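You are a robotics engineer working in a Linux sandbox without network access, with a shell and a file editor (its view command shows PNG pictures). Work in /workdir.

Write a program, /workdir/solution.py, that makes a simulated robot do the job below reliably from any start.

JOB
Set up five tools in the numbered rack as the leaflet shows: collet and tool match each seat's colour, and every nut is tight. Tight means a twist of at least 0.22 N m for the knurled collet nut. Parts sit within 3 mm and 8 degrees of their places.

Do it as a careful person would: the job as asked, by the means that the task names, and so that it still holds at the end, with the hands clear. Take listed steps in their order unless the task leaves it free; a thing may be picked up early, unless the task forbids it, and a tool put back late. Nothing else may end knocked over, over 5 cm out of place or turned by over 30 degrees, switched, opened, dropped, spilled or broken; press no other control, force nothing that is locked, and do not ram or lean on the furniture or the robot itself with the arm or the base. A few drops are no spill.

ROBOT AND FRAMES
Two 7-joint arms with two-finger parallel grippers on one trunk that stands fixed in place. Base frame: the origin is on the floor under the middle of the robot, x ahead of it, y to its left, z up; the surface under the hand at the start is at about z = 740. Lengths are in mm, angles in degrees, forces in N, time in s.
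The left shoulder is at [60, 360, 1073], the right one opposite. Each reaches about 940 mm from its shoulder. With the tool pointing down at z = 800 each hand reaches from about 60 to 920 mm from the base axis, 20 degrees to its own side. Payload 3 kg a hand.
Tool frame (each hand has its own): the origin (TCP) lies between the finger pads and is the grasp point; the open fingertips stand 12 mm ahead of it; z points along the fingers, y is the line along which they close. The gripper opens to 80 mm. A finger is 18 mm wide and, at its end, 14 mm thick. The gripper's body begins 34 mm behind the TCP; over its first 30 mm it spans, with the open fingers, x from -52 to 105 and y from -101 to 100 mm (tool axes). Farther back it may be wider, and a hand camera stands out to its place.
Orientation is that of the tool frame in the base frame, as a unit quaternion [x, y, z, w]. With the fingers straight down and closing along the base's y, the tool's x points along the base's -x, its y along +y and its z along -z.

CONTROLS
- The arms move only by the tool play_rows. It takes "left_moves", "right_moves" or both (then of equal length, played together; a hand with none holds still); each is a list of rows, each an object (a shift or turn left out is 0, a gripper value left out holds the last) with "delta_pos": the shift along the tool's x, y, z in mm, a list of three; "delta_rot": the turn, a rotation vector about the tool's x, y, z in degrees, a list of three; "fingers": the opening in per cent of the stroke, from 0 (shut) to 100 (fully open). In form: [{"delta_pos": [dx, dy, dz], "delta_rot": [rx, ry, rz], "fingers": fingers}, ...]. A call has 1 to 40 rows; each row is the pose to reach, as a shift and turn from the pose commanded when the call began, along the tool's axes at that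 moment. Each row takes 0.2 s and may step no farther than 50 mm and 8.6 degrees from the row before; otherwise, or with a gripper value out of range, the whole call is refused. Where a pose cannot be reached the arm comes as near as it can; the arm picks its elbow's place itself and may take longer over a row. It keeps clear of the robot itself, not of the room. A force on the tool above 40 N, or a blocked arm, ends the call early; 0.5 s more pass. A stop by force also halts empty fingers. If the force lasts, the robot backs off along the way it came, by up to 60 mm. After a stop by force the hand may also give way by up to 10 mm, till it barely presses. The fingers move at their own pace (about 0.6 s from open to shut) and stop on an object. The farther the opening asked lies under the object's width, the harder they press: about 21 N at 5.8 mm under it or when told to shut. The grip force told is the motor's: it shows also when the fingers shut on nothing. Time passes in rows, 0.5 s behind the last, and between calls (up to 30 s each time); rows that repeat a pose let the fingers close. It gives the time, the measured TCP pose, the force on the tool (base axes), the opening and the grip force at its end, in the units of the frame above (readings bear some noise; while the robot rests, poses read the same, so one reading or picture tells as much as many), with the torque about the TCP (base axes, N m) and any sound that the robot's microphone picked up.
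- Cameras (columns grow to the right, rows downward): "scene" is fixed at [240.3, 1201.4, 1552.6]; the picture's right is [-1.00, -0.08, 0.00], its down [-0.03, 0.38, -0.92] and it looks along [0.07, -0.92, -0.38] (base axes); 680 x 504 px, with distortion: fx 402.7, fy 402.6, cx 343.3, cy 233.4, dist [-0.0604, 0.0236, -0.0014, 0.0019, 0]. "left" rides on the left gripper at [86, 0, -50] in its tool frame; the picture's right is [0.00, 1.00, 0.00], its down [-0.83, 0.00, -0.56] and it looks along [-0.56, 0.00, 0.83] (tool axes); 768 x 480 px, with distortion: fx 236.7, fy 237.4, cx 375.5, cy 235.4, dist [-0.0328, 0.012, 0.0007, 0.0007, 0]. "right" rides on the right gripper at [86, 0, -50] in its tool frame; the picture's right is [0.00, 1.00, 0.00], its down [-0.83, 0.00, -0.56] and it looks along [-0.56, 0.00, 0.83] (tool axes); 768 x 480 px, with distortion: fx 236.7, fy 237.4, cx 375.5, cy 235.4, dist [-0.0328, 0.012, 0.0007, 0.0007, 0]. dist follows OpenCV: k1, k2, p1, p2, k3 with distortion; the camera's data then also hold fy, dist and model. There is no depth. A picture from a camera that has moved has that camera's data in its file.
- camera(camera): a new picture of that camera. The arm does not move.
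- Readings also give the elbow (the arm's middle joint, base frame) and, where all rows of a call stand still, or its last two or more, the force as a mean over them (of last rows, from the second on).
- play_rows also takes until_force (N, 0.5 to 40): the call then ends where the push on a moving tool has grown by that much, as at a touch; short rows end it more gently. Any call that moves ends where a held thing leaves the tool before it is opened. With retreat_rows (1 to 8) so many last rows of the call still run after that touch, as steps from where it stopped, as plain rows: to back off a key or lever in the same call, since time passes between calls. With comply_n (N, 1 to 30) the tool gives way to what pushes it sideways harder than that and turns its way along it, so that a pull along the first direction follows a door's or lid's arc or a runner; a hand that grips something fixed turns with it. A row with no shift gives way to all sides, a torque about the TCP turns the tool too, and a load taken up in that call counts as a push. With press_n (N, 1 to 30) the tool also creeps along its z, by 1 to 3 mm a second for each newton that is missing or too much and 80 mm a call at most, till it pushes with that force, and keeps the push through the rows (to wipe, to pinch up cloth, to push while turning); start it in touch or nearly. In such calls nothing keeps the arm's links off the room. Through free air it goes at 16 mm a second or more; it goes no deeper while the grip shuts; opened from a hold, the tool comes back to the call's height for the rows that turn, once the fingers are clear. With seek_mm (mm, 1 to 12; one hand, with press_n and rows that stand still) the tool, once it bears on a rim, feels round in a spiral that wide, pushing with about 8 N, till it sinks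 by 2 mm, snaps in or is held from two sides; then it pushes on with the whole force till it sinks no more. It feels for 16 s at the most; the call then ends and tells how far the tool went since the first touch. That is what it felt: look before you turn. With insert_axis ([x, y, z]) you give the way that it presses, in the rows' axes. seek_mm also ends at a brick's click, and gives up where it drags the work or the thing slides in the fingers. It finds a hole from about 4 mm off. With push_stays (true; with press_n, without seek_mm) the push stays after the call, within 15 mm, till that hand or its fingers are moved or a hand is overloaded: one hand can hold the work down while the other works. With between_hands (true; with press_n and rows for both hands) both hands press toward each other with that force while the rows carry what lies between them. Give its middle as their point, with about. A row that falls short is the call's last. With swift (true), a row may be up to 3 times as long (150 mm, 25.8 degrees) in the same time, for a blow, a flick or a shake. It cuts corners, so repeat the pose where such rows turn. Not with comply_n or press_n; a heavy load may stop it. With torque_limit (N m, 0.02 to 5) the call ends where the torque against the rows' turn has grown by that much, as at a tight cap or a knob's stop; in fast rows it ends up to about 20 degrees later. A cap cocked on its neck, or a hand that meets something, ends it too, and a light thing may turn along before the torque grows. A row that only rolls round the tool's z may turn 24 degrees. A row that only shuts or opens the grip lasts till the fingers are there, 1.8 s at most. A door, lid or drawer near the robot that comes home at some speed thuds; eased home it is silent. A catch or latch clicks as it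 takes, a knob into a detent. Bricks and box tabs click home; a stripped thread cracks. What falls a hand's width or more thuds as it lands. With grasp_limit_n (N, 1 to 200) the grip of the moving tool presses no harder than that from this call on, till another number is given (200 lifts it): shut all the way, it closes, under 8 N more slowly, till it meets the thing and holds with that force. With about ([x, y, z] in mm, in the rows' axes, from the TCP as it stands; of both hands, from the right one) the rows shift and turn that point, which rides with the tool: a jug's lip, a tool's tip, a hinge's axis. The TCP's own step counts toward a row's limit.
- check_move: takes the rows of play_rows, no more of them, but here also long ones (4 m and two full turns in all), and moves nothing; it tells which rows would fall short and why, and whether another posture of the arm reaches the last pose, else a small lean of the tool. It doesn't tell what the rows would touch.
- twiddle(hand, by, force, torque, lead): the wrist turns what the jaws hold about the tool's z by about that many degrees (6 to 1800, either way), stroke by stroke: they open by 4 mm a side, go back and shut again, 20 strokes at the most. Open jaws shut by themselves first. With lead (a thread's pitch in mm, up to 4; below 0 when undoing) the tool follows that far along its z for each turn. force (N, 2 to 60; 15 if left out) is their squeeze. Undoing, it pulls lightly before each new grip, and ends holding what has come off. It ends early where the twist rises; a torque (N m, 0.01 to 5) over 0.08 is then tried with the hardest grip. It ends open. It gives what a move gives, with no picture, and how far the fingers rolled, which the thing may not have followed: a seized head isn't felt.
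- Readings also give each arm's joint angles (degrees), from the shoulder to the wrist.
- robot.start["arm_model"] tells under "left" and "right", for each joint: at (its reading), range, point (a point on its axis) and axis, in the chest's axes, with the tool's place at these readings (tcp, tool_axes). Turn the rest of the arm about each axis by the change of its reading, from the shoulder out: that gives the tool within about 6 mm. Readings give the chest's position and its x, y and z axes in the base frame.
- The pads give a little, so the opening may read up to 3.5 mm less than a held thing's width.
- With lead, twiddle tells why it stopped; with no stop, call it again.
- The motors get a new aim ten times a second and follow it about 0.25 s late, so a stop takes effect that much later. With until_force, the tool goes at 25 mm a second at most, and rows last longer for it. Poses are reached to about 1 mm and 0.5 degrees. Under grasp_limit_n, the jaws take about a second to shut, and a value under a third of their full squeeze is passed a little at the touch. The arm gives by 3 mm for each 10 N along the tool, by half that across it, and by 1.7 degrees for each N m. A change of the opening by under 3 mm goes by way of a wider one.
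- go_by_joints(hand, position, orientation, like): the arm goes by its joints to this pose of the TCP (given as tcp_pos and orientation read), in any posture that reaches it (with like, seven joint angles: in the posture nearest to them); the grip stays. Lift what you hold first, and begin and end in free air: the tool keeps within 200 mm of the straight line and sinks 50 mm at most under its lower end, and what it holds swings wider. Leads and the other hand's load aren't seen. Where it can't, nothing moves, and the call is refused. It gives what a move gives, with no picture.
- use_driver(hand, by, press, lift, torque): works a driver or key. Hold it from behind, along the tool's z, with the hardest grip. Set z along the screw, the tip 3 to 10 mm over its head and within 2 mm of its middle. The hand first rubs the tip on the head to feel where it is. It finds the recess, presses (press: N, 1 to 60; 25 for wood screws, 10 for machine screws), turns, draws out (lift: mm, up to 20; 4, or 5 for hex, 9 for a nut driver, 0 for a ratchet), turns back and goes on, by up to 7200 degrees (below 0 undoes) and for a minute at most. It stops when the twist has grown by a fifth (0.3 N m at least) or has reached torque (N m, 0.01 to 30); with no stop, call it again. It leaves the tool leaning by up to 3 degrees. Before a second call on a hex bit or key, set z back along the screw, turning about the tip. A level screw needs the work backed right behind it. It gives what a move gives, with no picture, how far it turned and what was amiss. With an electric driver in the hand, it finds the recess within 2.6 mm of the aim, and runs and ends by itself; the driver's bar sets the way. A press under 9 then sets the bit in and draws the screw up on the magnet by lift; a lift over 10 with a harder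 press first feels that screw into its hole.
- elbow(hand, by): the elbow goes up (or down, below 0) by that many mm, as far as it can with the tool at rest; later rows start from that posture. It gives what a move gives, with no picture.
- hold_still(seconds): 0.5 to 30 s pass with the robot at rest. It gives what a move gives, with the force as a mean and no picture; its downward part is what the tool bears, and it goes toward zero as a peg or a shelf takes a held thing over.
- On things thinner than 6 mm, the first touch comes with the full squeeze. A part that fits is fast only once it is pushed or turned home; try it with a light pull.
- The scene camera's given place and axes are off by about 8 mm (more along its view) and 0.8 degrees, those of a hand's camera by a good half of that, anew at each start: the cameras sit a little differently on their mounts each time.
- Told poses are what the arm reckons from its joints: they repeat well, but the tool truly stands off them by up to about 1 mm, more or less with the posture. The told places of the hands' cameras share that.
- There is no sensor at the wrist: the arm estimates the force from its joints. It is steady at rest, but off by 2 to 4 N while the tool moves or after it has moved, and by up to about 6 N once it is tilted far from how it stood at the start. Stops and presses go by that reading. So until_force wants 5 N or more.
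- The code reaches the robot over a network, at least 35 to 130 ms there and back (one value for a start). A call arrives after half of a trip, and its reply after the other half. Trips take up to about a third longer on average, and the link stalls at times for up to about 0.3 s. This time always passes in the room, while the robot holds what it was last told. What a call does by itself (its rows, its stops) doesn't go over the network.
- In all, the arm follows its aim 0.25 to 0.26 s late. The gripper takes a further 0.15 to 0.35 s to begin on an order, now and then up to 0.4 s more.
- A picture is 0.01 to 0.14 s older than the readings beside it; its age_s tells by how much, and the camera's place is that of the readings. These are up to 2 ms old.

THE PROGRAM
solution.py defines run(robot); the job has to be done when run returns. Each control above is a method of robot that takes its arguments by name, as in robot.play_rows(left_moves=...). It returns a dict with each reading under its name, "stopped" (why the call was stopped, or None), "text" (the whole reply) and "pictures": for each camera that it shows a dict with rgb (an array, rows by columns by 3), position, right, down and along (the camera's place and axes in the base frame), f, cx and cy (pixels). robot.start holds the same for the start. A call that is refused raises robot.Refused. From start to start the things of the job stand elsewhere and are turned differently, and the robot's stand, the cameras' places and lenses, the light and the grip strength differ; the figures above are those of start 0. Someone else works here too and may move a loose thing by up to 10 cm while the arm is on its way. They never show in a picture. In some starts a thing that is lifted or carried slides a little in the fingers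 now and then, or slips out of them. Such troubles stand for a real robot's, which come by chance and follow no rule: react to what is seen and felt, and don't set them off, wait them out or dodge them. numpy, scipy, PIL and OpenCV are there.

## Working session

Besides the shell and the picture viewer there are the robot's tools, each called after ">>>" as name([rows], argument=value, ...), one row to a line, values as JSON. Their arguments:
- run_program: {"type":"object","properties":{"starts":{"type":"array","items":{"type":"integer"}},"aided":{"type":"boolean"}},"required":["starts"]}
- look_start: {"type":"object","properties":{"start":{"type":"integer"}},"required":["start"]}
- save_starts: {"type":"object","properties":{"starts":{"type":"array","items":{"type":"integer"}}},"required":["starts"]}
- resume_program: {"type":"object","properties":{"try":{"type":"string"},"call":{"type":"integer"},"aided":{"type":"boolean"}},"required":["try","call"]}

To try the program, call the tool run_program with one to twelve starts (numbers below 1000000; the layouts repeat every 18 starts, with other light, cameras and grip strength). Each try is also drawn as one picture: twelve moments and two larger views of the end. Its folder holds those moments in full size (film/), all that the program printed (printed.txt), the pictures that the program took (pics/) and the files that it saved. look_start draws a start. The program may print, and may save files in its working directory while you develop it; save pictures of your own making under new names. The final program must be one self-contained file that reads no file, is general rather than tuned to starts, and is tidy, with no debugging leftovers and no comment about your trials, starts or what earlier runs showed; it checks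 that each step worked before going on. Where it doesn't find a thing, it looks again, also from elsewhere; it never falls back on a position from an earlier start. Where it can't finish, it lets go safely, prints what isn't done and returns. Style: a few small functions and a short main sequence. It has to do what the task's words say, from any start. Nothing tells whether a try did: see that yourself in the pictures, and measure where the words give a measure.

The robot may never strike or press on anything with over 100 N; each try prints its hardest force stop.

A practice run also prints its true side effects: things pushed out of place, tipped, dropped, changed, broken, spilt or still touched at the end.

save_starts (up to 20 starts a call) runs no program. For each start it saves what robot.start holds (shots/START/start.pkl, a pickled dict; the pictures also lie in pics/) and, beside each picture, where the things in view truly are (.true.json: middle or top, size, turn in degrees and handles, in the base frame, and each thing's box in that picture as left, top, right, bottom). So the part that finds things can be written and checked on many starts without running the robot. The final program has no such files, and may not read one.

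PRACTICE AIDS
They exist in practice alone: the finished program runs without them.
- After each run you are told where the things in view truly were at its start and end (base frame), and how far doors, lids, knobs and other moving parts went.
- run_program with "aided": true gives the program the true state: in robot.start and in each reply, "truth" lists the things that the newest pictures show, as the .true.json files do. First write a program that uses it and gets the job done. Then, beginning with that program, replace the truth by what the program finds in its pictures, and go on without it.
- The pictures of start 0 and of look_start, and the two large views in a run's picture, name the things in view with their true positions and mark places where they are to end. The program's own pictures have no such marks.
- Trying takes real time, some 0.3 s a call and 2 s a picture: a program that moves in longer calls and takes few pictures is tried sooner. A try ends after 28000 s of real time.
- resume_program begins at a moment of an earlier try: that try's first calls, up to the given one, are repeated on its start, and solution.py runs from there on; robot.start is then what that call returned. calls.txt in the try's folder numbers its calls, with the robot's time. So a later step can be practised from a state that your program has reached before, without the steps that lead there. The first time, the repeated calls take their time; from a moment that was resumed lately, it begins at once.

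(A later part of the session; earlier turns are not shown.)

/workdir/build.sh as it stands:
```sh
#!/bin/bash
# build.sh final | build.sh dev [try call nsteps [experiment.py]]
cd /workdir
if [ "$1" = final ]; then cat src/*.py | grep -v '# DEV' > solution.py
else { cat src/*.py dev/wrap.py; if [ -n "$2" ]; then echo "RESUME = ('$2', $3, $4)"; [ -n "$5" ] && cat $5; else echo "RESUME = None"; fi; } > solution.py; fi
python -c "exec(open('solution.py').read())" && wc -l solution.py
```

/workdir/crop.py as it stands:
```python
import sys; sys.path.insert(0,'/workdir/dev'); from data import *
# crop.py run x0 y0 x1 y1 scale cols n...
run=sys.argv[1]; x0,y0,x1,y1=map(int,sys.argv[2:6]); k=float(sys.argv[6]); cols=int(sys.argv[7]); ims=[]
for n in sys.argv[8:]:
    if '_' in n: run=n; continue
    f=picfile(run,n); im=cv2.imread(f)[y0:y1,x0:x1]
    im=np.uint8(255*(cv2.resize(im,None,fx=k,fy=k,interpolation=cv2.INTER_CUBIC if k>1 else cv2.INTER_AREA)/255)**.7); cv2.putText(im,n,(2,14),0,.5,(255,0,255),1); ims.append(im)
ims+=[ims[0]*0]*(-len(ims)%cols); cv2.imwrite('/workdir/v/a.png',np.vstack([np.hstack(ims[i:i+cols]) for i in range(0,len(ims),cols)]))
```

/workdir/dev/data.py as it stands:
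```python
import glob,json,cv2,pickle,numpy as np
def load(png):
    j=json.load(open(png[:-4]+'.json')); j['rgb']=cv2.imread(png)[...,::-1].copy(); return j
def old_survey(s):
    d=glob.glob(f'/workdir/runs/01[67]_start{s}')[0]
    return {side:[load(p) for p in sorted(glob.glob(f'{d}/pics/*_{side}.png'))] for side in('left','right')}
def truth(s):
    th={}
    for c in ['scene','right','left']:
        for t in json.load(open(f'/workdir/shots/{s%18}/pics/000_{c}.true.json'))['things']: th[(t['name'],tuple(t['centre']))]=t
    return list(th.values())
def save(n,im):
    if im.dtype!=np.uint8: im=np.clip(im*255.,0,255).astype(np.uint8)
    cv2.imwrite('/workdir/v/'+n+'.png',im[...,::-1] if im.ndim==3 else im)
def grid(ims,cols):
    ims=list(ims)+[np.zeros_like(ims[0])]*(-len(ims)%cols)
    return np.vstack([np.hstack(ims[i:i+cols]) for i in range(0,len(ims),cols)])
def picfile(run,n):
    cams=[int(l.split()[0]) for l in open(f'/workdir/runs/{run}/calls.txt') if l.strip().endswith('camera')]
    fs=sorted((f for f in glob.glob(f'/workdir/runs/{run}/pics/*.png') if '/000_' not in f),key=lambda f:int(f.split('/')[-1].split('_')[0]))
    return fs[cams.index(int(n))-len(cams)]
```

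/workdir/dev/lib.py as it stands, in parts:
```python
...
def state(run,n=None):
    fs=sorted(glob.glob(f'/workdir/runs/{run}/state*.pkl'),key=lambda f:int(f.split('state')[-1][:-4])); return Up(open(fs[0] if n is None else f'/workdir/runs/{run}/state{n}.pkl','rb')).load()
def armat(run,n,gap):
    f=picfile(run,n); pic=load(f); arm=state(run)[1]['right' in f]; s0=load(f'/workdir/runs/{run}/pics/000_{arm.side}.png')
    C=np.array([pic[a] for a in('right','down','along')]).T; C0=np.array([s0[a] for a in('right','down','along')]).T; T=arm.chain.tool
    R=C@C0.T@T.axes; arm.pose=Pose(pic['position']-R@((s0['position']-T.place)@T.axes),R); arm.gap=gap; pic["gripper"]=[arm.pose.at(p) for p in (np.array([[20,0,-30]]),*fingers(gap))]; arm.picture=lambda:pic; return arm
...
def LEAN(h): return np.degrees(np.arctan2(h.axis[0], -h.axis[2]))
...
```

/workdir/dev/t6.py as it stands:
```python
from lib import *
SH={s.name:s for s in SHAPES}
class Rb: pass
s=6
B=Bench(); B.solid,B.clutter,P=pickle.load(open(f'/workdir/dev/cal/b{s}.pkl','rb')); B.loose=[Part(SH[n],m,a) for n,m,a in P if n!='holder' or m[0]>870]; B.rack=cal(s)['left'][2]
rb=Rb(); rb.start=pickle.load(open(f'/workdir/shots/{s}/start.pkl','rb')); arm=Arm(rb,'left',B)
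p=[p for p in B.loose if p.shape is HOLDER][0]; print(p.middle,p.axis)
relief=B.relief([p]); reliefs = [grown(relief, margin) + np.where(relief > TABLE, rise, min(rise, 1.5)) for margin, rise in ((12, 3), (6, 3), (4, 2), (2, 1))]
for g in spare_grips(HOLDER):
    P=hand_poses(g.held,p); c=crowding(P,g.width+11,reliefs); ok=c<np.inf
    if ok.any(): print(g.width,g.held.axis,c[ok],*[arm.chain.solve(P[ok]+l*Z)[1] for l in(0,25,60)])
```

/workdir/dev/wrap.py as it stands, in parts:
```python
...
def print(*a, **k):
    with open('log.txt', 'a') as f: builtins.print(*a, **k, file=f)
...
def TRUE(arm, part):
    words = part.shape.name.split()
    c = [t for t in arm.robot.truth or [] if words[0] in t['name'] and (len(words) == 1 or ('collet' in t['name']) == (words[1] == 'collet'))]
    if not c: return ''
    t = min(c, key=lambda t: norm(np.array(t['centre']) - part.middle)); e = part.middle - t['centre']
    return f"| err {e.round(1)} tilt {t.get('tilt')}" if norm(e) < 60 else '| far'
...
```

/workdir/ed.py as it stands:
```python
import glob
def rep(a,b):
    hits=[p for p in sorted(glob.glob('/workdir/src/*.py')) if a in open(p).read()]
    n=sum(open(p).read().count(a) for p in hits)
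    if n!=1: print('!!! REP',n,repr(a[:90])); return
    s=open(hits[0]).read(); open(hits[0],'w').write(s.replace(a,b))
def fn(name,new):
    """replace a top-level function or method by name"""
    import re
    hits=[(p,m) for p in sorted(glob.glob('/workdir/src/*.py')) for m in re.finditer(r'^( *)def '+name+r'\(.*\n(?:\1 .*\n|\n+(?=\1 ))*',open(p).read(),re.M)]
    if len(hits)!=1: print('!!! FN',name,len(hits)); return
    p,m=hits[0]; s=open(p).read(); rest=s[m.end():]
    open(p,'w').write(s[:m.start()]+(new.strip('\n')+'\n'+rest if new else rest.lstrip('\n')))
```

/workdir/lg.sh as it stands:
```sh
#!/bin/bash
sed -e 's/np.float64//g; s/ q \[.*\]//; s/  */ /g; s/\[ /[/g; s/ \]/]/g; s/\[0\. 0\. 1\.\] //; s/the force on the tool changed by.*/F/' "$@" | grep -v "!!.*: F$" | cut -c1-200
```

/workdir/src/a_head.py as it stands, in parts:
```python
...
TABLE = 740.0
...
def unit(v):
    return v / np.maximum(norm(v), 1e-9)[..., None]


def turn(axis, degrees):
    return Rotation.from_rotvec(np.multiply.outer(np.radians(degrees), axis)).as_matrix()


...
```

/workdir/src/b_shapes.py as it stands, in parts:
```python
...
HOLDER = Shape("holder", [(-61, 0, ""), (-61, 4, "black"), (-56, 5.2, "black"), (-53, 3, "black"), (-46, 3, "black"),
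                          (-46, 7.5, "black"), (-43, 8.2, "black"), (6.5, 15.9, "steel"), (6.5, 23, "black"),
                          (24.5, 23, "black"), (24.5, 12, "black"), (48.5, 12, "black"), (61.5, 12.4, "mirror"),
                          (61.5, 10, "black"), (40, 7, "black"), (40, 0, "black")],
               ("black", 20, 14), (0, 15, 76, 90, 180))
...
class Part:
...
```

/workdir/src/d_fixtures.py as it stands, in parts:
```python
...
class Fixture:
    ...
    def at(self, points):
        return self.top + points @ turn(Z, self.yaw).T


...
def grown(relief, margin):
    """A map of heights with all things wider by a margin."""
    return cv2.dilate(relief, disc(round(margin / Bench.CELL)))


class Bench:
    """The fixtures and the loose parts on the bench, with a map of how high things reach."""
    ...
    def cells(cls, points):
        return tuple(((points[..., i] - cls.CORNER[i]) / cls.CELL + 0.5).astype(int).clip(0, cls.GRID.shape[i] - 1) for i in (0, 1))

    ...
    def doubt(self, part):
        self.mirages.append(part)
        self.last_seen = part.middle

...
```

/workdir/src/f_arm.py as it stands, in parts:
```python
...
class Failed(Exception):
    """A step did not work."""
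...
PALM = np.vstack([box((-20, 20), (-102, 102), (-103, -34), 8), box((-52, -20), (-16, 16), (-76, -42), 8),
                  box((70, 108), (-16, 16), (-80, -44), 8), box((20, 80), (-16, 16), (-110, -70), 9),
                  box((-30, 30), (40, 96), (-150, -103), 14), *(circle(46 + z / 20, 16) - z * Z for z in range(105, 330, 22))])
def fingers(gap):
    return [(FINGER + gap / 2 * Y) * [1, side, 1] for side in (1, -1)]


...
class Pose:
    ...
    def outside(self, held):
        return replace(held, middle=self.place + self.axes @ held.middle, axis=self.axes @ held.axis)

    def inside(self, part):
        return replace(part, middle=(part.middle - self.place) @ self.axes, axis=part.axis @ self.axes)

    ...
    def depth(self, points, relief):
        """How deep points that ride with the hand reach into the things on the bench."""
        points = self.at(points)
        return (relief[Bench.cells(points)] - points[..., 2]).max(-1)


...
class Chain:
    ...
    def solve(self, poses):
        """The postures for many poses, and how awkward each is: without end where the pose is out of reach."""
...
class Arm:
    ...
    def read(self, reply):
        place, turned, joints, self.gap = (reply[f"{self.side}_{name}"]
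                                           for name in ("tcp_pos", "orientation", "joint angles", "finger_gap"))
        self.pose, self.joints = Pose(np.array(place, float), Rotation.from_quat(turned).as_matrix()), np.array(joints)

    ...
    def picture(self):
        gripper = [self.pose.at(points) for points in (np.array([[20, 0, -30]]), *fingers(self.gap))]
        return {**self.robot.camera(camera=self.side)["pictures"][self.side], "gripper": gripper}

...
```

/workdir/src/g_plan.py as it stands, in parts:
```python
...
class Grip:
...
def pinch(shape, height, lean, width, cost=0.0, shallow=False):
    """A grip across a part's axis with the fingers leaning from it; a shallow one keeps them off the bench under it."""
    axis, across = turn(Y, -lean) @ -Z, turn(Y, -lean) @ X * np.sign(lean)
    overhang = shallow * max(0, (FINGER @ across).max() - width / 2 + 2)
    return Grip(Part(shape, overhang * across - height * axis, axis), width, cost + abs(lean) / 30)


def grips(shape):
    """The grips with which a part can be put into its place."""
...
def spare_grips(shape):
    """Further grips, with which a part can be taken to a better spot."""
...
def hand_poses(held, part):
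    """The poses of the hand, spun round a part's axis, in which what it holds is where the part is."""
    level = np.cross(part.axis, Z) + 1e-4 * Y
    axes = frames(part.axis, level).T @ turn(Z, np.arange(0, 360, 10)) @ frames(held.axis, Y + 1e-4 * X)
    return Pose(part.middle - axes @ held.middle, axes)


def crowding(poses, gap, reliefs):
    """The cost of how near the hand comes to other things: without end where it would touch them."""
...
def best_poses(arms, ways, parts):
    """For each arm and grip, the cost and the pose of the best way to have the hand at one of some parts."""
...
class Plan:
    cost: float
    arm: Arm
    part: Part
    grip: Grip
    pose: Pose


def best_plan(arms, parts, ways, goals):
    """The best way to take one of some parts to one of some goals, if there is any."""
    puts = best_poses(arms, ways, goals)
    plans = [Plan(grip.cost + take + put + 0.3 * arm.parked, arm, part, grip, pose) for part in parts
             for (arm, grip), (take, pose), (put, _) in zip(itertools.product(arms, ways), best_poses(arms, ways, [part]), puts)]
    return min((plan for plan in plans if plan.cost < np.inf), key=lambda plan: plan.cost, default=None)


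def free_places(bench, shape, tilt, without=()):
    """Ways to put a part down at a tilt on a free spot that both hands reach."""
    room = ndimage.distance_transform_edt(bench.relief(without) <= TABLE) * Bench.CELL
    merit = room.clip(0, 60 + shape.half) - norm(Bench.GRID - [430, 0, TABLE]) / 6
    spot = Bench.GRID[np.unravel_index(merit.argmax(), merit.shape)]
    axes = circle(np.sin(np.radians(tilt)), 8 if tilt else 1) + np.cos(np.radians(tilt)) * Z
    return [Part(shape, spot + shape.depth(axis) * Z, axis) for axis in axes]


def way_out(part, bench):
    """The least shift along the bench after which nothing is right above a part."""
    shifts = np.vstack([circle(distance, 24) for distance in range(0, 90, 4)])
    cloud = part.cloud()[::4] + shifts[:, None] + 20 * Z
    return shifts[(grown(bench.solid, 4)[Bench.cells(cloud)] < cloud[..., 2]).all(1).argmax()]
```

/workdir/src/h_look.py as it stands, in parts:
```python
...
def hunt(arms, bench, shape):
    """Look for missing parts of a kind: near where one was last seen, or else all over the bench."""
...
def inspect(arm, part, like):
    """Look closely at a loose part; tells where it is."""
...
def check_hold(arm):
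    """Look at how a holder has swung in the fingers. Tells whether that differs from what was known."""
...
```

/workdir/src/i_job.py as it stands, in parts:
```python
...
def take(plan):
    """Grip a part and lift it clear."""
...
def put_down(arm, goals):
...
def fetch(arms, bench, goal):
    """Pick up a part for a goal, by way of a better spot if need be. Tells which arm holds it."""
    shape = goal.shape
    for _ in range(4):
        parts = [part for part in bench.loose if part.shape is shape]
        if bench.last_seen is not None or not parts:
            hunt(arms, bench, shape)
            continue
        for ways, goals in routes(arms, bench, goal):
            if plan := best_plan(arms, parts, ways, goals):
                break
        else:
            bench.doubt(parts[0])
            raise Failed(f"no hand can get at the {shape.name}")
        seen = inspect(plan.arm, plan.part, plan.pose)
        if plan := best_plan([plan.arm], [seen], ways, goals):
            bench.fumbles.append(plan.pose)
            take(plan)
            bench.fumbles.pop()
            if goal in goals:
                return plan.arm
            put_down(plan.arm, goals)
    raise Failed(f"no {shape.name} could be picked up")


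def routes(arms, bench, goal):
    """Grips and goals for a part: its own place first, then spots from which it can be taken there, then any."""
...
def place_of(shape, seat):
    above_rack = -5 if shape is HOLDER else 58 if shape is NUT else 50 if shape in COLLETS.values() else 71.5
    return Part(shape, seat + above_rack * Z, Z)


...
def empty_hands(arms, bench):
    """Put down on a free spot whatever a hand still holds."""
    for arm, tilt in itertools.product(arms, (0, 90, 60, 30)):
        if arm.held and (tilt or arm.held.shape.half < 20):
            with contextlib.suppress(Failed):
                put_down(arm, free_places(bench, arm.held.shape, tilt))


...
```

```bash
cd /workdir; cat > dev/t7.py <<'E'
from lib import *
for run,n,m,a in (('020_start26',221,[681,339,761],[.95,.13,.26]),('020_start26',240,[681,338,761],[.96,.12,.26]),('020_start26',260,[680,336,761],[.95,.16,.26]),('020_start21',152,[794,382,762],[-.91,.41,0])):
    arm=armat(run,n,18); B=state(run)[2]; h=arm.pose.inside(Part(HOLDER,np.array(m,float),unit(np.array(a))))
    print(arm.pose.place,arm.pose.axes[2],'axis',h.axis,'flange',h.at(15.5),'palm',arm.pose.depth(PALM,B.solid),'fing',arm.pose.depth(np.vstack(fingers(29)),B.solid))
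E
python dev/t7.py; grep -h "width 18 " runs/019_*/printed.txt runs/020_*/log.txt | ./lg.sh; rm -f v/a.png; python crop.py 020_start26 300 250 470 390 3 3 221 240 260 020_start21 85 152 205
```

```text
[689.06 340.23 794.35] [ 0.    0.03 -1.  ] axis [-0.    0.97 -0.23] flange [-0.17  5.85 29.5 ] palm -6.014472129763817 fing -41.427707019872855
[688.94 339.59 795.07] [ 0.    0.02 -1.  ] axis [ 0.    0.97 -0.24] flange [-0.58  6.35 30.17] palm -8.232170671648873 fing -42.56253078648615
[687.93 337.7  794.58] [ 0.    0.03 -1.  ] axis [ 0.    0.97 -0.23] flange [-0.49  5.99 29.73] palm -6.494286314869441 fing -41.704516403814864
[782.   391.14 792.23] [ 0.17  0.   -0.99] axis [0. 1. 0.] flange [-1.8   0.77 30.37] palm -36.83391145305609 fing -38.853035917888405
take holder right width 18 gap 17.7 lean 180 cost 3.7 off [-0.25 -0.6 -0.36]
take holder left width 18 gap 17.7 lean 180 cost 4.7 off [-0.01 0.02 0.16]
take holder left width 18 gap 17.7 lean 180 cost 5.3 off [0.06 0.06 0.06]
take holder left width 18 gap 17.8 lean -90 cost 4.1 off [-0.62 0.03 -0.25]
take holder left width 18 gap 18.2 lean 0 cost 7.3 off [0.33 0.68 -1.78]
take holder left width 18 gap 18.2 lean 0 cost 7.2 off [0.13 0.94 -1.26]
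take holder right width 18 gap 17.7 lean 180 cost 3.3 off [0.6 0.21 -0.35]
take holder left width 18 gap 17.7 lean 180 cost 4.3 off [0.26 -0.34 -0.69]
take holder left width 18 gap 18.0 lean 180 cost 4.7 off [0.04 -0.76 -0.52]
take holder left width 18 gap 17.7 lean 180 cost 5.3 off [-0.06 -0.12 -0.72]
take holder left width 18 gap 17.8 lean -90 cost 4.7 off [0.66 0.48 -0.66]
take holder left width 18 gap 17.8 lean -90 cost 3.8 off [0.31 0.31 -0.41]
take holder left width 18 gap 18.2 lean 0 cost 7.3 off [0.52 1.86 -0.96]
take holder left width 18 gap 18.2 lean 0 cost 7.2 off [-0.35 1.48 -2.22]
take holder left width 18 gap 18.2 lean 0 cost 7.3 off [0.28 0.41 -1.98]Traceback (most recent call last):
  File "/workdir/crop.py", line 6, in <module>
    f=picfile(run,n); im=cv2.imread(f)[y0:y1,x0:x1]
  File "/workdir/dev/data.py", line 21, in picfile
    return fs[cams.index(int(n))-len(cams)]
              ~~~~~~~~~~^^^^^^^^
ValueError: 205 is not in list
```

View /workdir/v/a.png

```text
The path /workdir/v/a.png does not exist. Please provide a valid path.
```

```bash
cd /workdir; python - <<'E'
from ed import *
fn('spare_grips','''def spare_grips(shape):
    """Further grips, with which a part can be taken to a better spot: a holder by its flange's rim, its flange or its taper."""
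    if shape is HOLDER:
        rims = [turn(X, roll) @ turn(Z, half_turn) for roll in (-6, 0, 6) for half_turn in (0, 180)]
        return ([Grip(Part(shape, axes @ [0, -15.5, 28.7], axes @ Y), 18, 3 + 25 * abs(axes[2, 1])) for axes in rims]
                + [pinch(shape, height, side * lean, width, cost) for side in (1, -1) for lean in range(60, 121, 15)
                   for height, width, cost in ((14, 45.5, 0), (-6, 30, 1), (-14, 28, 3))])
    return [pinch(shape, 3, side * lean, 2 * shape.radii.max(), 1, True) for side in (1, -1) for lean in range(45, 136, 15)]
''')
E
python dev/t6.py; cat > dev/x1.py <<'E'
def EXPERIMENT(arms, bench, todo):
    S = spare_grips(HOLDER)
    for name, ways in [('any', S), ('t-6', [g for g in S if g.width == 30]), ('t-14', [g for g in S if g.width == 28]), ('rim0', S[2:4]), ('rim-6', [S[0], S[5]]), ('rim+6', [S[1], S[4]]), ('t-14', [g for g in S if g.width == 28])]:
        print('\n--', name)
        try:
            if bench.last_seen is not None or not [p for p in bench.loose if p.shape is HOLDER]: hunt(arms, bench, HOLDER)
            parts = [p for p in bench.loose if p.shape is HOLDER]; goals = free_places(bench, HOLDER, 90, parts)
            plan = best_plan(arms[:1], parts, ways, goals); seen = inspect(plan.arm, plan.part, plan.pose); plan = best_plan([plan.arm], [seen], ways, goals)
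            take(plan); arm = plan.arm; arm.picture(); print('up', arm.gap, np.degrees(np.arccos(arm.pose.outside(arm.held).axis[2])), TRUE(arm, arm.pose.outside(arm.held)))
            put_down(arm, goals); arm.picture(); print('down', TRUE(arm, bench.loose[-1]))
        except Failed as f: print(f); empty_hands(arms, bench)
E
./build.sh dev 020_start26 212 1 dev/x1.py
```

```text
[884.28 337.94 760.72] [ 0.97 -0.07  0.24]
30 [ 0.97  0.   -0.26] [4.51] [inf] [inf] [inf]
28 [ 0.97  0.   -0.26] [3.5] [inf] [inf] [inf]
28 [ 1.  0. -0.] [1.5] [0.] [0.] [0.]
1420 solution.py
```

>>> resume_program(try="020_start26", call=212, aided=true)

```text
start 26: the program ran to its end; ended at 403 s after 0 calls; force stops 0; side effects: none; picture: runs/022_start26/film.png
truly, at the start (base frame, mm): tool holder middle [681.0, 339.0, 761.0], turned 100.0 degrees; red collet middle [459.0, 182.0, 756.0], turned 97.0 degrees; red banded ball mill middle [655.0, -151.0, 781.0], turned -90.0 degrees; tool holder middle [462.0, 252.0, 760.0], turned 3.0 degrees; yellow collet middle [635.0, -205.0, 756.0], turned -16.0 degrees; yellow banded spot drill middle [607.0, -151.0, 781.0], turned -90.0 degrees; tool holder middle [855.0, 461.0, 762.0], turned -107.0 degrees; green collet middle [696.0, 229.0, 756.0], turned -93.0 degrees; green banded chamfer mill middle [703.0, -151.0, 781.0], turned -90.0 degrees; tool holder middle [455.0, 376.0, 762.0], turned -1.0 degrees; blue collet middle [382.0, -19.0, 756.0], turned 62.0 degrees; blue banded twist drill middle [751.0, -151.0, 781.0], turned -90.0 degrees; tool holder middle [556.0, 557.0, 762.0], turned 10.0 degrees; white collet middle [485.0, 19.0, 756.0], turned -15.0 degrees; white banded end mill middle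 [559.0, -151.0, 781.0], turned -90.0 degrees; knurled collet nut middle [730.0, -26.0, 752.0], turned -44.0 degrees
truly, at the end (base frame, mm): tool holder middle [681.0, 339.0, 761.0], turned 100.0 degrees; red collet middle [459.0, 182.0, 756.0], turned 97.0 degrees; red banded ball mill middle [655.0, -151.0, 781.0], turned -90.0 degrees; tool holder middle [580.0, 2.0, 807.0], turned 90.0 degrees; yellow collet middle [635.0, -205.0, 756.0], turned -16.0 degrees; yellow banded spot drill middle [607.0, -151.0, 781.0], turned -90.0 degrees; tool holder middle [580.0, 150.0, 807.0], turned -91.0 degrees; green collet middle [696.0, 229.0, 756.0], turned -93.0 degrees; green banded chamfer mill middle [703.0, -151.0, 781.0], turned -90.0 degrees; tool holder middle [580.0, 76.0, 807.0], turned -91.0 degrees; blue collet middle [382.0, -19.0, 756.0], turned 62.0 degrees; blue banded twist drill middle [751.0, -151.0, 781.0], turned -90.0 degrees; tool holder middle [580.0, 224.0, 807.0], turned 89.0 degrees; white collet middle [485.0, 19.0, 756.0], turned -15.0 degrees; white banded end mill middle [559.0, -151.0, 781.0], turned -90.0 degrees; knurled collet nut middle [730.0, -26.0, 752.0], turned -44.0 degrees
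```

```bash
cd /workdir; ./lg.sh runs/022_start26/log.txt
```

```text
-- any
Traceback (most recent call last):
 File "solution.py", line 1405, in run
 if 'EXPERIMENT' in globals(): return EXPERIMENT(arms, bench, todo[k:])
 ~~~~~~~~~~^^^^^^^^^^^^^^^^^^^^^^^
 File "solution.py", line 1417, in EXPERIMENT
 plan = best_plan(arms[:1], parts, ways, goals); seen = inspect(plan.arm, plan.part, plan.pose); plan = best_plan([plan.arm], [seen], ways, goals)
 ^^^^^^^^
AttributeError: 'NoneType' object has no attribute 'arm'

end t 0 real 1 cpu 1
```

```bash
cd /workdir; cat >> dev/lib.py <<'E'
def why(arms,B,p,ways):
    relief=B.relief([p]); reliefs = [grown(relief, margin) + np.where(relief > TABLE, rise, min(rise, 1.5)) for margin, rise in ((12, 3), (6, 3), (4, 2), (2, 1))]
    for g in ways:
        P=hand_poses(g.held,p); c=crowding(P,g.width+11,reliefs); ok=c<np.inf; d=P.depth(np.vstack([PALM,*fingers(g.width+11)]),reliefs[-1]); i=d.argmin()
        pts=P[i].at(np.vstack([PALM,*fingers(g.width+11)])); w=pts[(reliefs[-1][Bench.cells(pts)]-pts[:,2]).argmax()]
        print(g.width,f'lean {LEAN(g.held):.0f} depth {d.min():.0f} at {w.round()} z{P.axes[i,:,2]}',c[ok],*([a.chain.solve(P[ok]+l*Z)[1] for a in arms for l in(0,60)] if ok.any() else []))
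E
cat > dev/t6.py <<'E'
from lib import *
_,arms,B,_=state('020_start26',212); p=[p for p in B.loose if p.shape is HOLDER][0]; print(p.middle,p.axis)
why(arms,B,p,grips(HOLDER)[:5]+spare_grips(HOLDER)[:6]+[g for g in spare_grips(HOLDER)[6:] if g.width>40])
E
python dev/t6.py
```

```text
[678.74 340.15 761.15] [0.97 0.14 0.21]
24.5 lean -90 depth 30 at [615. 300. 783.] z[ 0.14  0.37 -0.92] []
24.5 lean -80 depth 18 at [624. 287. 795.] z[-0.07  0.49 -0.87] []
24.5 lean -70 depth -3 at [735. 328. 744.] z[-0.23  0.44 -0.87] [6.43] [0.07] [0.07] [inf] [inf]
24.5 lean -60 depth -2 at [733. 328. 743.] z[-0.39  0.38 -0.84] [6.43] [0.04] [0.04] [inf] [inf]
24.5 lean -50 depth 14 at [728. 384. 799.] z[-0.54  0.31 -0.78] []
18 lean 0 depth 3 at [584. 326. 817.] z[ 0.13 -0.16 -0.98] []
18 lean -180 depth 20 at [579. 340. 793.] z[ 0.35 -0.45 -0.82] []
18 lean 180 depth 14 at [582. 324. 806.] z[ 0.23 -0.14 -0.96] []
18 lean -90 depth 10 at [580. 341. 803.] z[ 0.24 -0.31 -0.92] []
18 lean 180 depth 24 at [649. 463. 789.] z[ 0.34 -0.29 -0.89] []
18 lean -0 depth 2 at [661. 412. 811.] z[ 0.14 -0.32 -0.94] []
45.5 lean 60 depth 33 at [685. 383. 780.] z[-0.43  0.5  -0.75] []
45.5 lean 75 depth 32 at [688. 383. 781.] z[-0.19  0.6  -0.78] []
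45.5 lean 90 depth 39 at [679. 383. 774.] z[ 0.1   0.52 -0.85] []
45.5 lean 105 depth 41 at [679. 384. 772.] z[ 0.35  0.54 -0.76] []
45.5 lean 120 depth 51 at [623. 310. 762.] z[ 0.61  0.39 -0.69] []
45.5 lean -60 depth 33 at [685. 383. 780.] z[-0.43  0.5  -0.75] []
45.5 lean -75 depth 32 at [688. 383. 781.] z[-0.19  0.6  -0.78] []
45.5 lean -90 depth 48 at [676. 384. 765.] z[ 0.14  0.37 -0.92] []
45.5 lean -105 depth 65 at [577. 324. 755.] z[ 0.47 -0.1  -0.88] []
45.5 lean -120 depth 95 at [586. 310. 725.] z[ 0.66  0.1  -0.74] []
```

```bash
cd /workdir; python - <<'E'
s=open('dev/x1.py').read()
s=s.replace("('any', S), ","").replace("    S = spare","    arm = fetch(arms, bench, place_of(HOLDER, todo[0][1] + 7 * Z)); check_hold(arm); empty_hands(arms, bench)\n    S = spare")
open('dev/x1.py','w').write(s)
E
./build.sh dev 020_start26 212 1 dev/x1.py
```

```text
1421 solution.py
```

>>> resume_program(try="020_start26", call=212, aided=true)

```text
start 26: the program ran to its end; ended at 431 s after 18 calls; force stops 0; side effects: none; picture: runs/023_start26/film.png
truly, at the start (base frame, mm): tool holder middle [681.0, 339.0, 761.0], turned 100.0 degrees; red collet middle [459.0, 182.0, 756.0], turned 97.0 degrees; red banded ball mill middle [655.0, -151.0, 781.0], turned -90.0 degrees; tool holder middle [462.0, 252.0, 760.0], turned 3.0 degrees; yellow collet middle [635.0, -205.0, 756.0], turned -16.0 degrees; yellow banded spot drill middle [607.0, -151.0, 781.0], turned -90.0 degrees; tool holder middle [855.0, 461.0, 762.0], turned -107.0 degrees; green collet middle [696.0, 229.0, 756.0], turned -93.0 degrees; green banded chamfer mill middle [703.0, -151.0, 781.0], turned -90.0 degrees; tool holder middle [455.0, 376.0, 762.0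], turned -1.0 degrees; blue collet middle [382.0, -19.0, 756.0], turned 62.0 degrees; blue banded twist drill middle [751.0, -151.0, 781.0], turned -90.0 degrees; tool holder middle [556.0, 557.0, 762.0], turned 10.0 degrees; white collet middle [485.0, 19.0, 756.0], turned -15.0 degrees; white banded end mill middle [559.0, -151.0, 781.0], turned -90.0 degrees; knurled collet nut middle [730.0, -26.0, 752.0], turned -44.0 degrees
truly, at the end (base frame, mm): tool holder middle [414.0, -145.0, 763.0], turned 90.0 degrees; red collet middle [459.0, 182.0, 756.0], turned 97.0 degrees; red banded ball mill middle [655.0, -151.0, 781.0], turned -90.0 degrees; tool holder middle [580.0, 2.0, 807.0], turned 90.0 degrees; yellow collet middle [635.0, -205.0, 756.0], turned -16.0 degrees; yellow banded spot drill middle [607.0, -151.0, 781.0], turned -90.0 degrees; tool holder middle [580.0, 150.0, 807.0], turned -91.0 degrees; green collet middle [696.0, 229.0, 756.0], turned -93.0 degrees; green banded chamfer mill middle [703.0, -151.0, 781.0], turned -90.0 degrees; tool holder middle [580.0, 76.0, 807.0], turned -91.0 degrees; blue collet middle [382.0, -19.0, 756.0], turned 62.0 degrees; blue banded twist drill middle [751.0, -151.0, 781.0], turned -90.0 degrees; tool holder middle [580.0, 224.0, 807.0], turned 89.0 degrees; white collet middle [485.0, 19.0, 756.0], turned -15.0 degrees; white banded end mill middle [559.0, -151.0, 781.0], turned -90.0 degrees; knurled collet nut middle [730.0, -26.0, 752.0], turned -44.0 degrees
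```

```bash
cd /workdir; ./lg.sh runs/023_start26/log.txt
```

```text
[214] [216] inspect holder [679.91 340.26 760.85] [0.96 0.14 0.23] 0.66 moved [1.16 0.1 -0.3] | err [-1.1 1.3 -0.1] tilt 75
take holder left width 24.5 gap 24.8 lean -60 cost 10.7 off [0.01 -0.33 0.21]
[221] ref | err [-1.1 0.3 -0.1] tilt 75
[225] hold holder 0.74 lean -60.0 -58.9 [-0.41 0. -0.27] gap 24.8 | err [-0.3 1.3 -0.5] tilt 64

-- t-6
Traceback (most recent call last):
 File "solution.py", line 1405, in run
 if 'EXPERIMENT' in globals(): return EXPERIMENT(arms, bench, todo[k:])
 ~~~~~~~~~~^^^^^^^^^^^^^^^^^^^^^^^
 File "solution.py", line 1418, in EXPERIMENT
 plan = best_plan(arms[:1], parts, ways, goals); seen = inspect(plan.arm, plan.part, plan.pose); plan = best_plan([plan.arm], [seen], ways, goals)
 ^^^^^^^^
AttributeError: 'NoneType' object has no attribute 'arm'

end t 431 real 27 cpu 2
```

```bash
cd /workdir; sed -i 's/HOLDER, 90, parts)/HOLDER, 90)/; s/best_plan(arms\[:1\]/best_plan(arms/; s/except Failed as f/except (Failed, AttributeError) as f/' dev/x1.py; python - <<'E'
from ed import *
rep("def free_places(bench, shape, tilt, without=()):","def free_places(bench, shape, tilt):")
rep("bench.relief(without) <= TABLE","bench.relief() <= TABLE")
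E
./build.sh dev 020_start26 212 1 dev/x1.py
```

```text
1421 solution.py
```

>>> resume_program(try="020_start26", call=212, aided=true)

```text
start 26: the program ran to its end; ended at 569 s after 126 calls; force stops 0; side effects: none; picture: runs/024_start26/film.png
truly, at the start (base frame, mm): tool holder middle [681.0, 339.0, 761.0], turned 100.0 degrees; red collet middle [459.0, 182.0, 756.0], turned 97.0 degrees; red banded ball mill middle [655.0, -151.0, 781.0], turned -90.0 degrees; tool holder middle [462.0, 252.0, 760.0], turned 3.0 degrees; yellow collet middle [635.0, -205.0, 756.0], turned -16.0 degrees; yellow banded spot drill middle [607.0, -151.0, 781.0], turned -90.0 degrees; tool holder middle [855.0, 461.0, 762.0], turned -107.0 degrees; green collet middle [696.0, 229.0, 756.0], turned -93.0 degrees; green banded chamfer mill middle [703.0, -151.0, 781.0], turned -90.0 degrees; tool holder middle [455.0, 376.0, 762.0], turned -1.0 degrees; blue collet middle [382.0, -19.0, 756.0], turned 62.0 degrees; blue banded twist drill middle [751.0, -151.0, 781.0], turned -90.0 degrees; tool holder middle [556.0, 557.0, 762.0], turned 10.0 degrees; white collet middle [485.0, 19.0, 756.0], turned -15.0 degrees; white banded end mill middle [559.0, -151.0, 781.0], turned -90.0 degrees; knurled collet nut middle [730.0, -26.0, 752.0], turned -44.0 degrees
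truly, at the end (base frame, mm): tool holder middle [413.0, -148.0, 763.0], turned 88.0 degrees; red collet middle [459.0, 182.0, 756.0], turned 97.0 degrees; red banded ball mill middle [655.0, -151.0, 781.0], turned -90.0 degrees; tool holder middle [580.0, 2.0, 807.0], turned 90.0 degrees; yellow collet middle [635.0, -205.0, 756.0], turned -16.0 degrees; yellow banded spot drill middle [607.0, -151.0, 781.0], turned -90.0 degrees; tool holder middle [580.0, 150.0, 807.0], turned -91.0 degrees; green collet middle [696.0, 229.0, 756.0], turned -93.0 degrees; green banded chamfer mill middle [703.0, -151.0, 781.0], turned -90.0 degrees; tool holder middle [580.0, 76.0, 807.0], turned -91.0 degrees; blue collet middle [382.0, -19.0, 756.0], turned 62.0 degrees; blue banded twist drill middle [751.0, -151.0, 781.0], turned -90.0 degrees; tool holder middle [580.0, 224.0, 807.0], turned 89.0 degrees; white collet middle [485.0, 19.0, 756.0], turned -15.0 degrees; white banded end mill middle [559.0, -151.0, 781.0], turned -90.0 degrees; knurled collet nut middle [730.0, -26.0, 752.0], turned -44.0 degrees
```

```bash
cd /workdir; ./lg.sh runs/024_start26/log.txt | tail -n +5 | grep -v "ref |"
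```

```text
-- t-6
[232] [234] inspect holder [410.74 -145.52 763.09] [1. 0.01 -0.] 0.64 moved [-1.26 0.48 0.09] | err [-0.3 0.5 0.1] tilt 90
take holder left width 30 gap 30.4 lean -60 cost 3.2 off [-0.18 0.2 0.38]
[242] up 30.4 90.267078075514 | err [-0.3 0.2 0.1] tilt 90
[248] down | err [0. 1. 0.] tilt 90

-- t-14
[250] [252] inspect holder [362.92 103.61 763.] [1. -0. 0.] 0.63 moved [-1.08 -0.39 -0.] | err [-1.1 0.6 -0.] tilt 90
take holder left width 28 gap 28.0 lean -60 cost 5.2 off [-0.34 -0.31 0.03]
[260] up 28.0 90.37883062643624 | err [-1.7 0.1 -0.1] tilt 90
[266] down | err [-1. 1. 0.] tilt 90

-- rim0
[268] [270] inspect holder [411.47 -146.83 762.98] [1. -0.04 0.] 0.73 moved [-0.53 -0.83 -0.02] | err [-1.5 0.2 -0.] tilt 90
take holder left width 18 gap 17.8 lean 180 cost 3.1 off [-0.23 -0.15 -0.96]
[278] up 17.8 89.797481494073 | err [-1. -0.5 -0.3] tilt 90
[284] down | err [-2. -1. 0.] tilt 90

-- rim-6
[286] [288] inspect holder [364.68 104.49 763.] [1. -0.01 -0.] 0.72 moved [0.68 0.49 0.] | err [-1.3 -0.5 0.] tilt 90
take holder left width 18 gap 17.8 lean 0 cost 6.9 off [0.14 0.13 -0.41]
[296] up 17.8 90.07295522512928 | err [1.6 1.9 -0.2] tilt 93
[302] down | err [2. 5. 0.] tilt 90

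-- rim+6
[304] [306] inspect holder [409.05 -151.02 762.82] [1. 0.07 0.03] 0.70 moved [-2.95 -5.02 -0.18] | err [-0.9 -0. -0.2] tilt 90
take holder left width 18 gap 18.2 lean 180 cost 7.3 off [-0.42 -0.1 -0.3]
[314] up 17.8 88.45424700193429 | err [-2.9 -0.4 2.1] tilt 86
[320] down | err [-4. 0. 0.] tilt 90

-- t-14
[322] [324] inspect holder [366.95 104.51 762.94] [1. -0.01 0.01] 0.65 moved [2.95 0.51 -0.06] | err [-1.1 0.5 -0.1] tilt 90
take holder left width 28 gap 27.6 lean -60 cost 5.2 off [0.72 0.46 -0.15]
[332] up 27.6 89.7968297103579 | err [-1.2 0.6 -0.1] tilt 90
[338] down | err [-1. 2. 0.] tilt 90
end t 569 real 156 cpu 9
```

```bash
cd /workdir; python - <<'E'
from ed import *
rep("((14, 45.5, 0), (-6, 30, 1), (-14, 28, 3))","((14, 45.5, 0), (-6, 30, 0.5), (-14, 28, 1))")
rep('''        for ways, goals in routes(arms, bench, goal):
            if plan := best_plan(arms, parts, ways, goals):
                break
        else:
            bench.doubt(parts[0])
            raise Failed(f"no hand can get at the {shape.name}")
        seen = inspect(plan.arm, plan.part, plan.pose)
        if plan := best_plan([plan.arm], [seen], ways, goals):
            bench.fumbles.append(plan.pose)
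            take(plan)
            bench.fumbles.pop()
            if goal in goals:
                return plan.arm
            put_down(plan.arm, goals)
''','''        plan = best_route(arms, parts, goal)
        if plan.cost == np.inf:
            bench.doubt(parts[0])
            raise Failed(f"no hand can get at the {shape.name}")
        plan = best_plan([plan.arm], [inspect(plan.arm, plan.part, plan.pose)], plan.ways, plan.goals)
        if plan.cost < np.inf:
            bench.fumbles.append(plan.pose)
            take(plan)
            bench.fumbles.pop()
            if goal in plan.goals:
                return plan.arm
            put_down(plan.arm, plan.goals)
''')
fn('routes','')
rep('''    grip: Grip
    pose: Pose
''','''    grip: Grip
    pose: Pose
    ways: list
    goals: list
''')
fn('best_plan','''def best_plan(arms, parts, ways, goals):
    """The best way to take one of some parts to one of some goals; its cost is without end if there is none."""
    puts = best_poses(arms, ways, goals)
    plans = [Plan(grip.cost + take + put + 0.3 * arm.parked, arm, part, grip, pose, ways, goals) for part in parts
             for (arm, grip), (take, pose), (put, _) in zip(itertools.product(arms, ways), best_poses(arms, ways, [part]), puts)]
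    return min(plans, key=lambda plan: plan.cost)


def best_route(arms, parts, goal):
    """The best plan toward a goal: straight there, or to a spot from which that is easy, or else to any free spot."""
    shape, bench = goal.shape, arms[0].bench
    direct = best_plan(arms, parts, grips(shape), [goal])
    if direct.cost < 6:
        return direct
    ways = spare_grips(shape) + grips(shape) * (shape is not HOLDER)
    places = free_places(bench, shape, 90 if shape is HOLDER else min(shape.rests))
    costs = [best_plan(arms, [place], grips(shape), [goal]).cost for place in places]
    relay = best_plan(arms, parts, ways, [place for place, cost in zip(places, costs) if cost <= min(costs) + 1])
    if direct.cost < relay.cost + (3 if shape is HOLDER else np.inf):
        return direct
    return relay if relay.cost < np.inf else best_plan(arms, parts, ways, free_places(bench, shape, 90))
''')
E
./build.sh dev
```

```text
1413 solution.py
```

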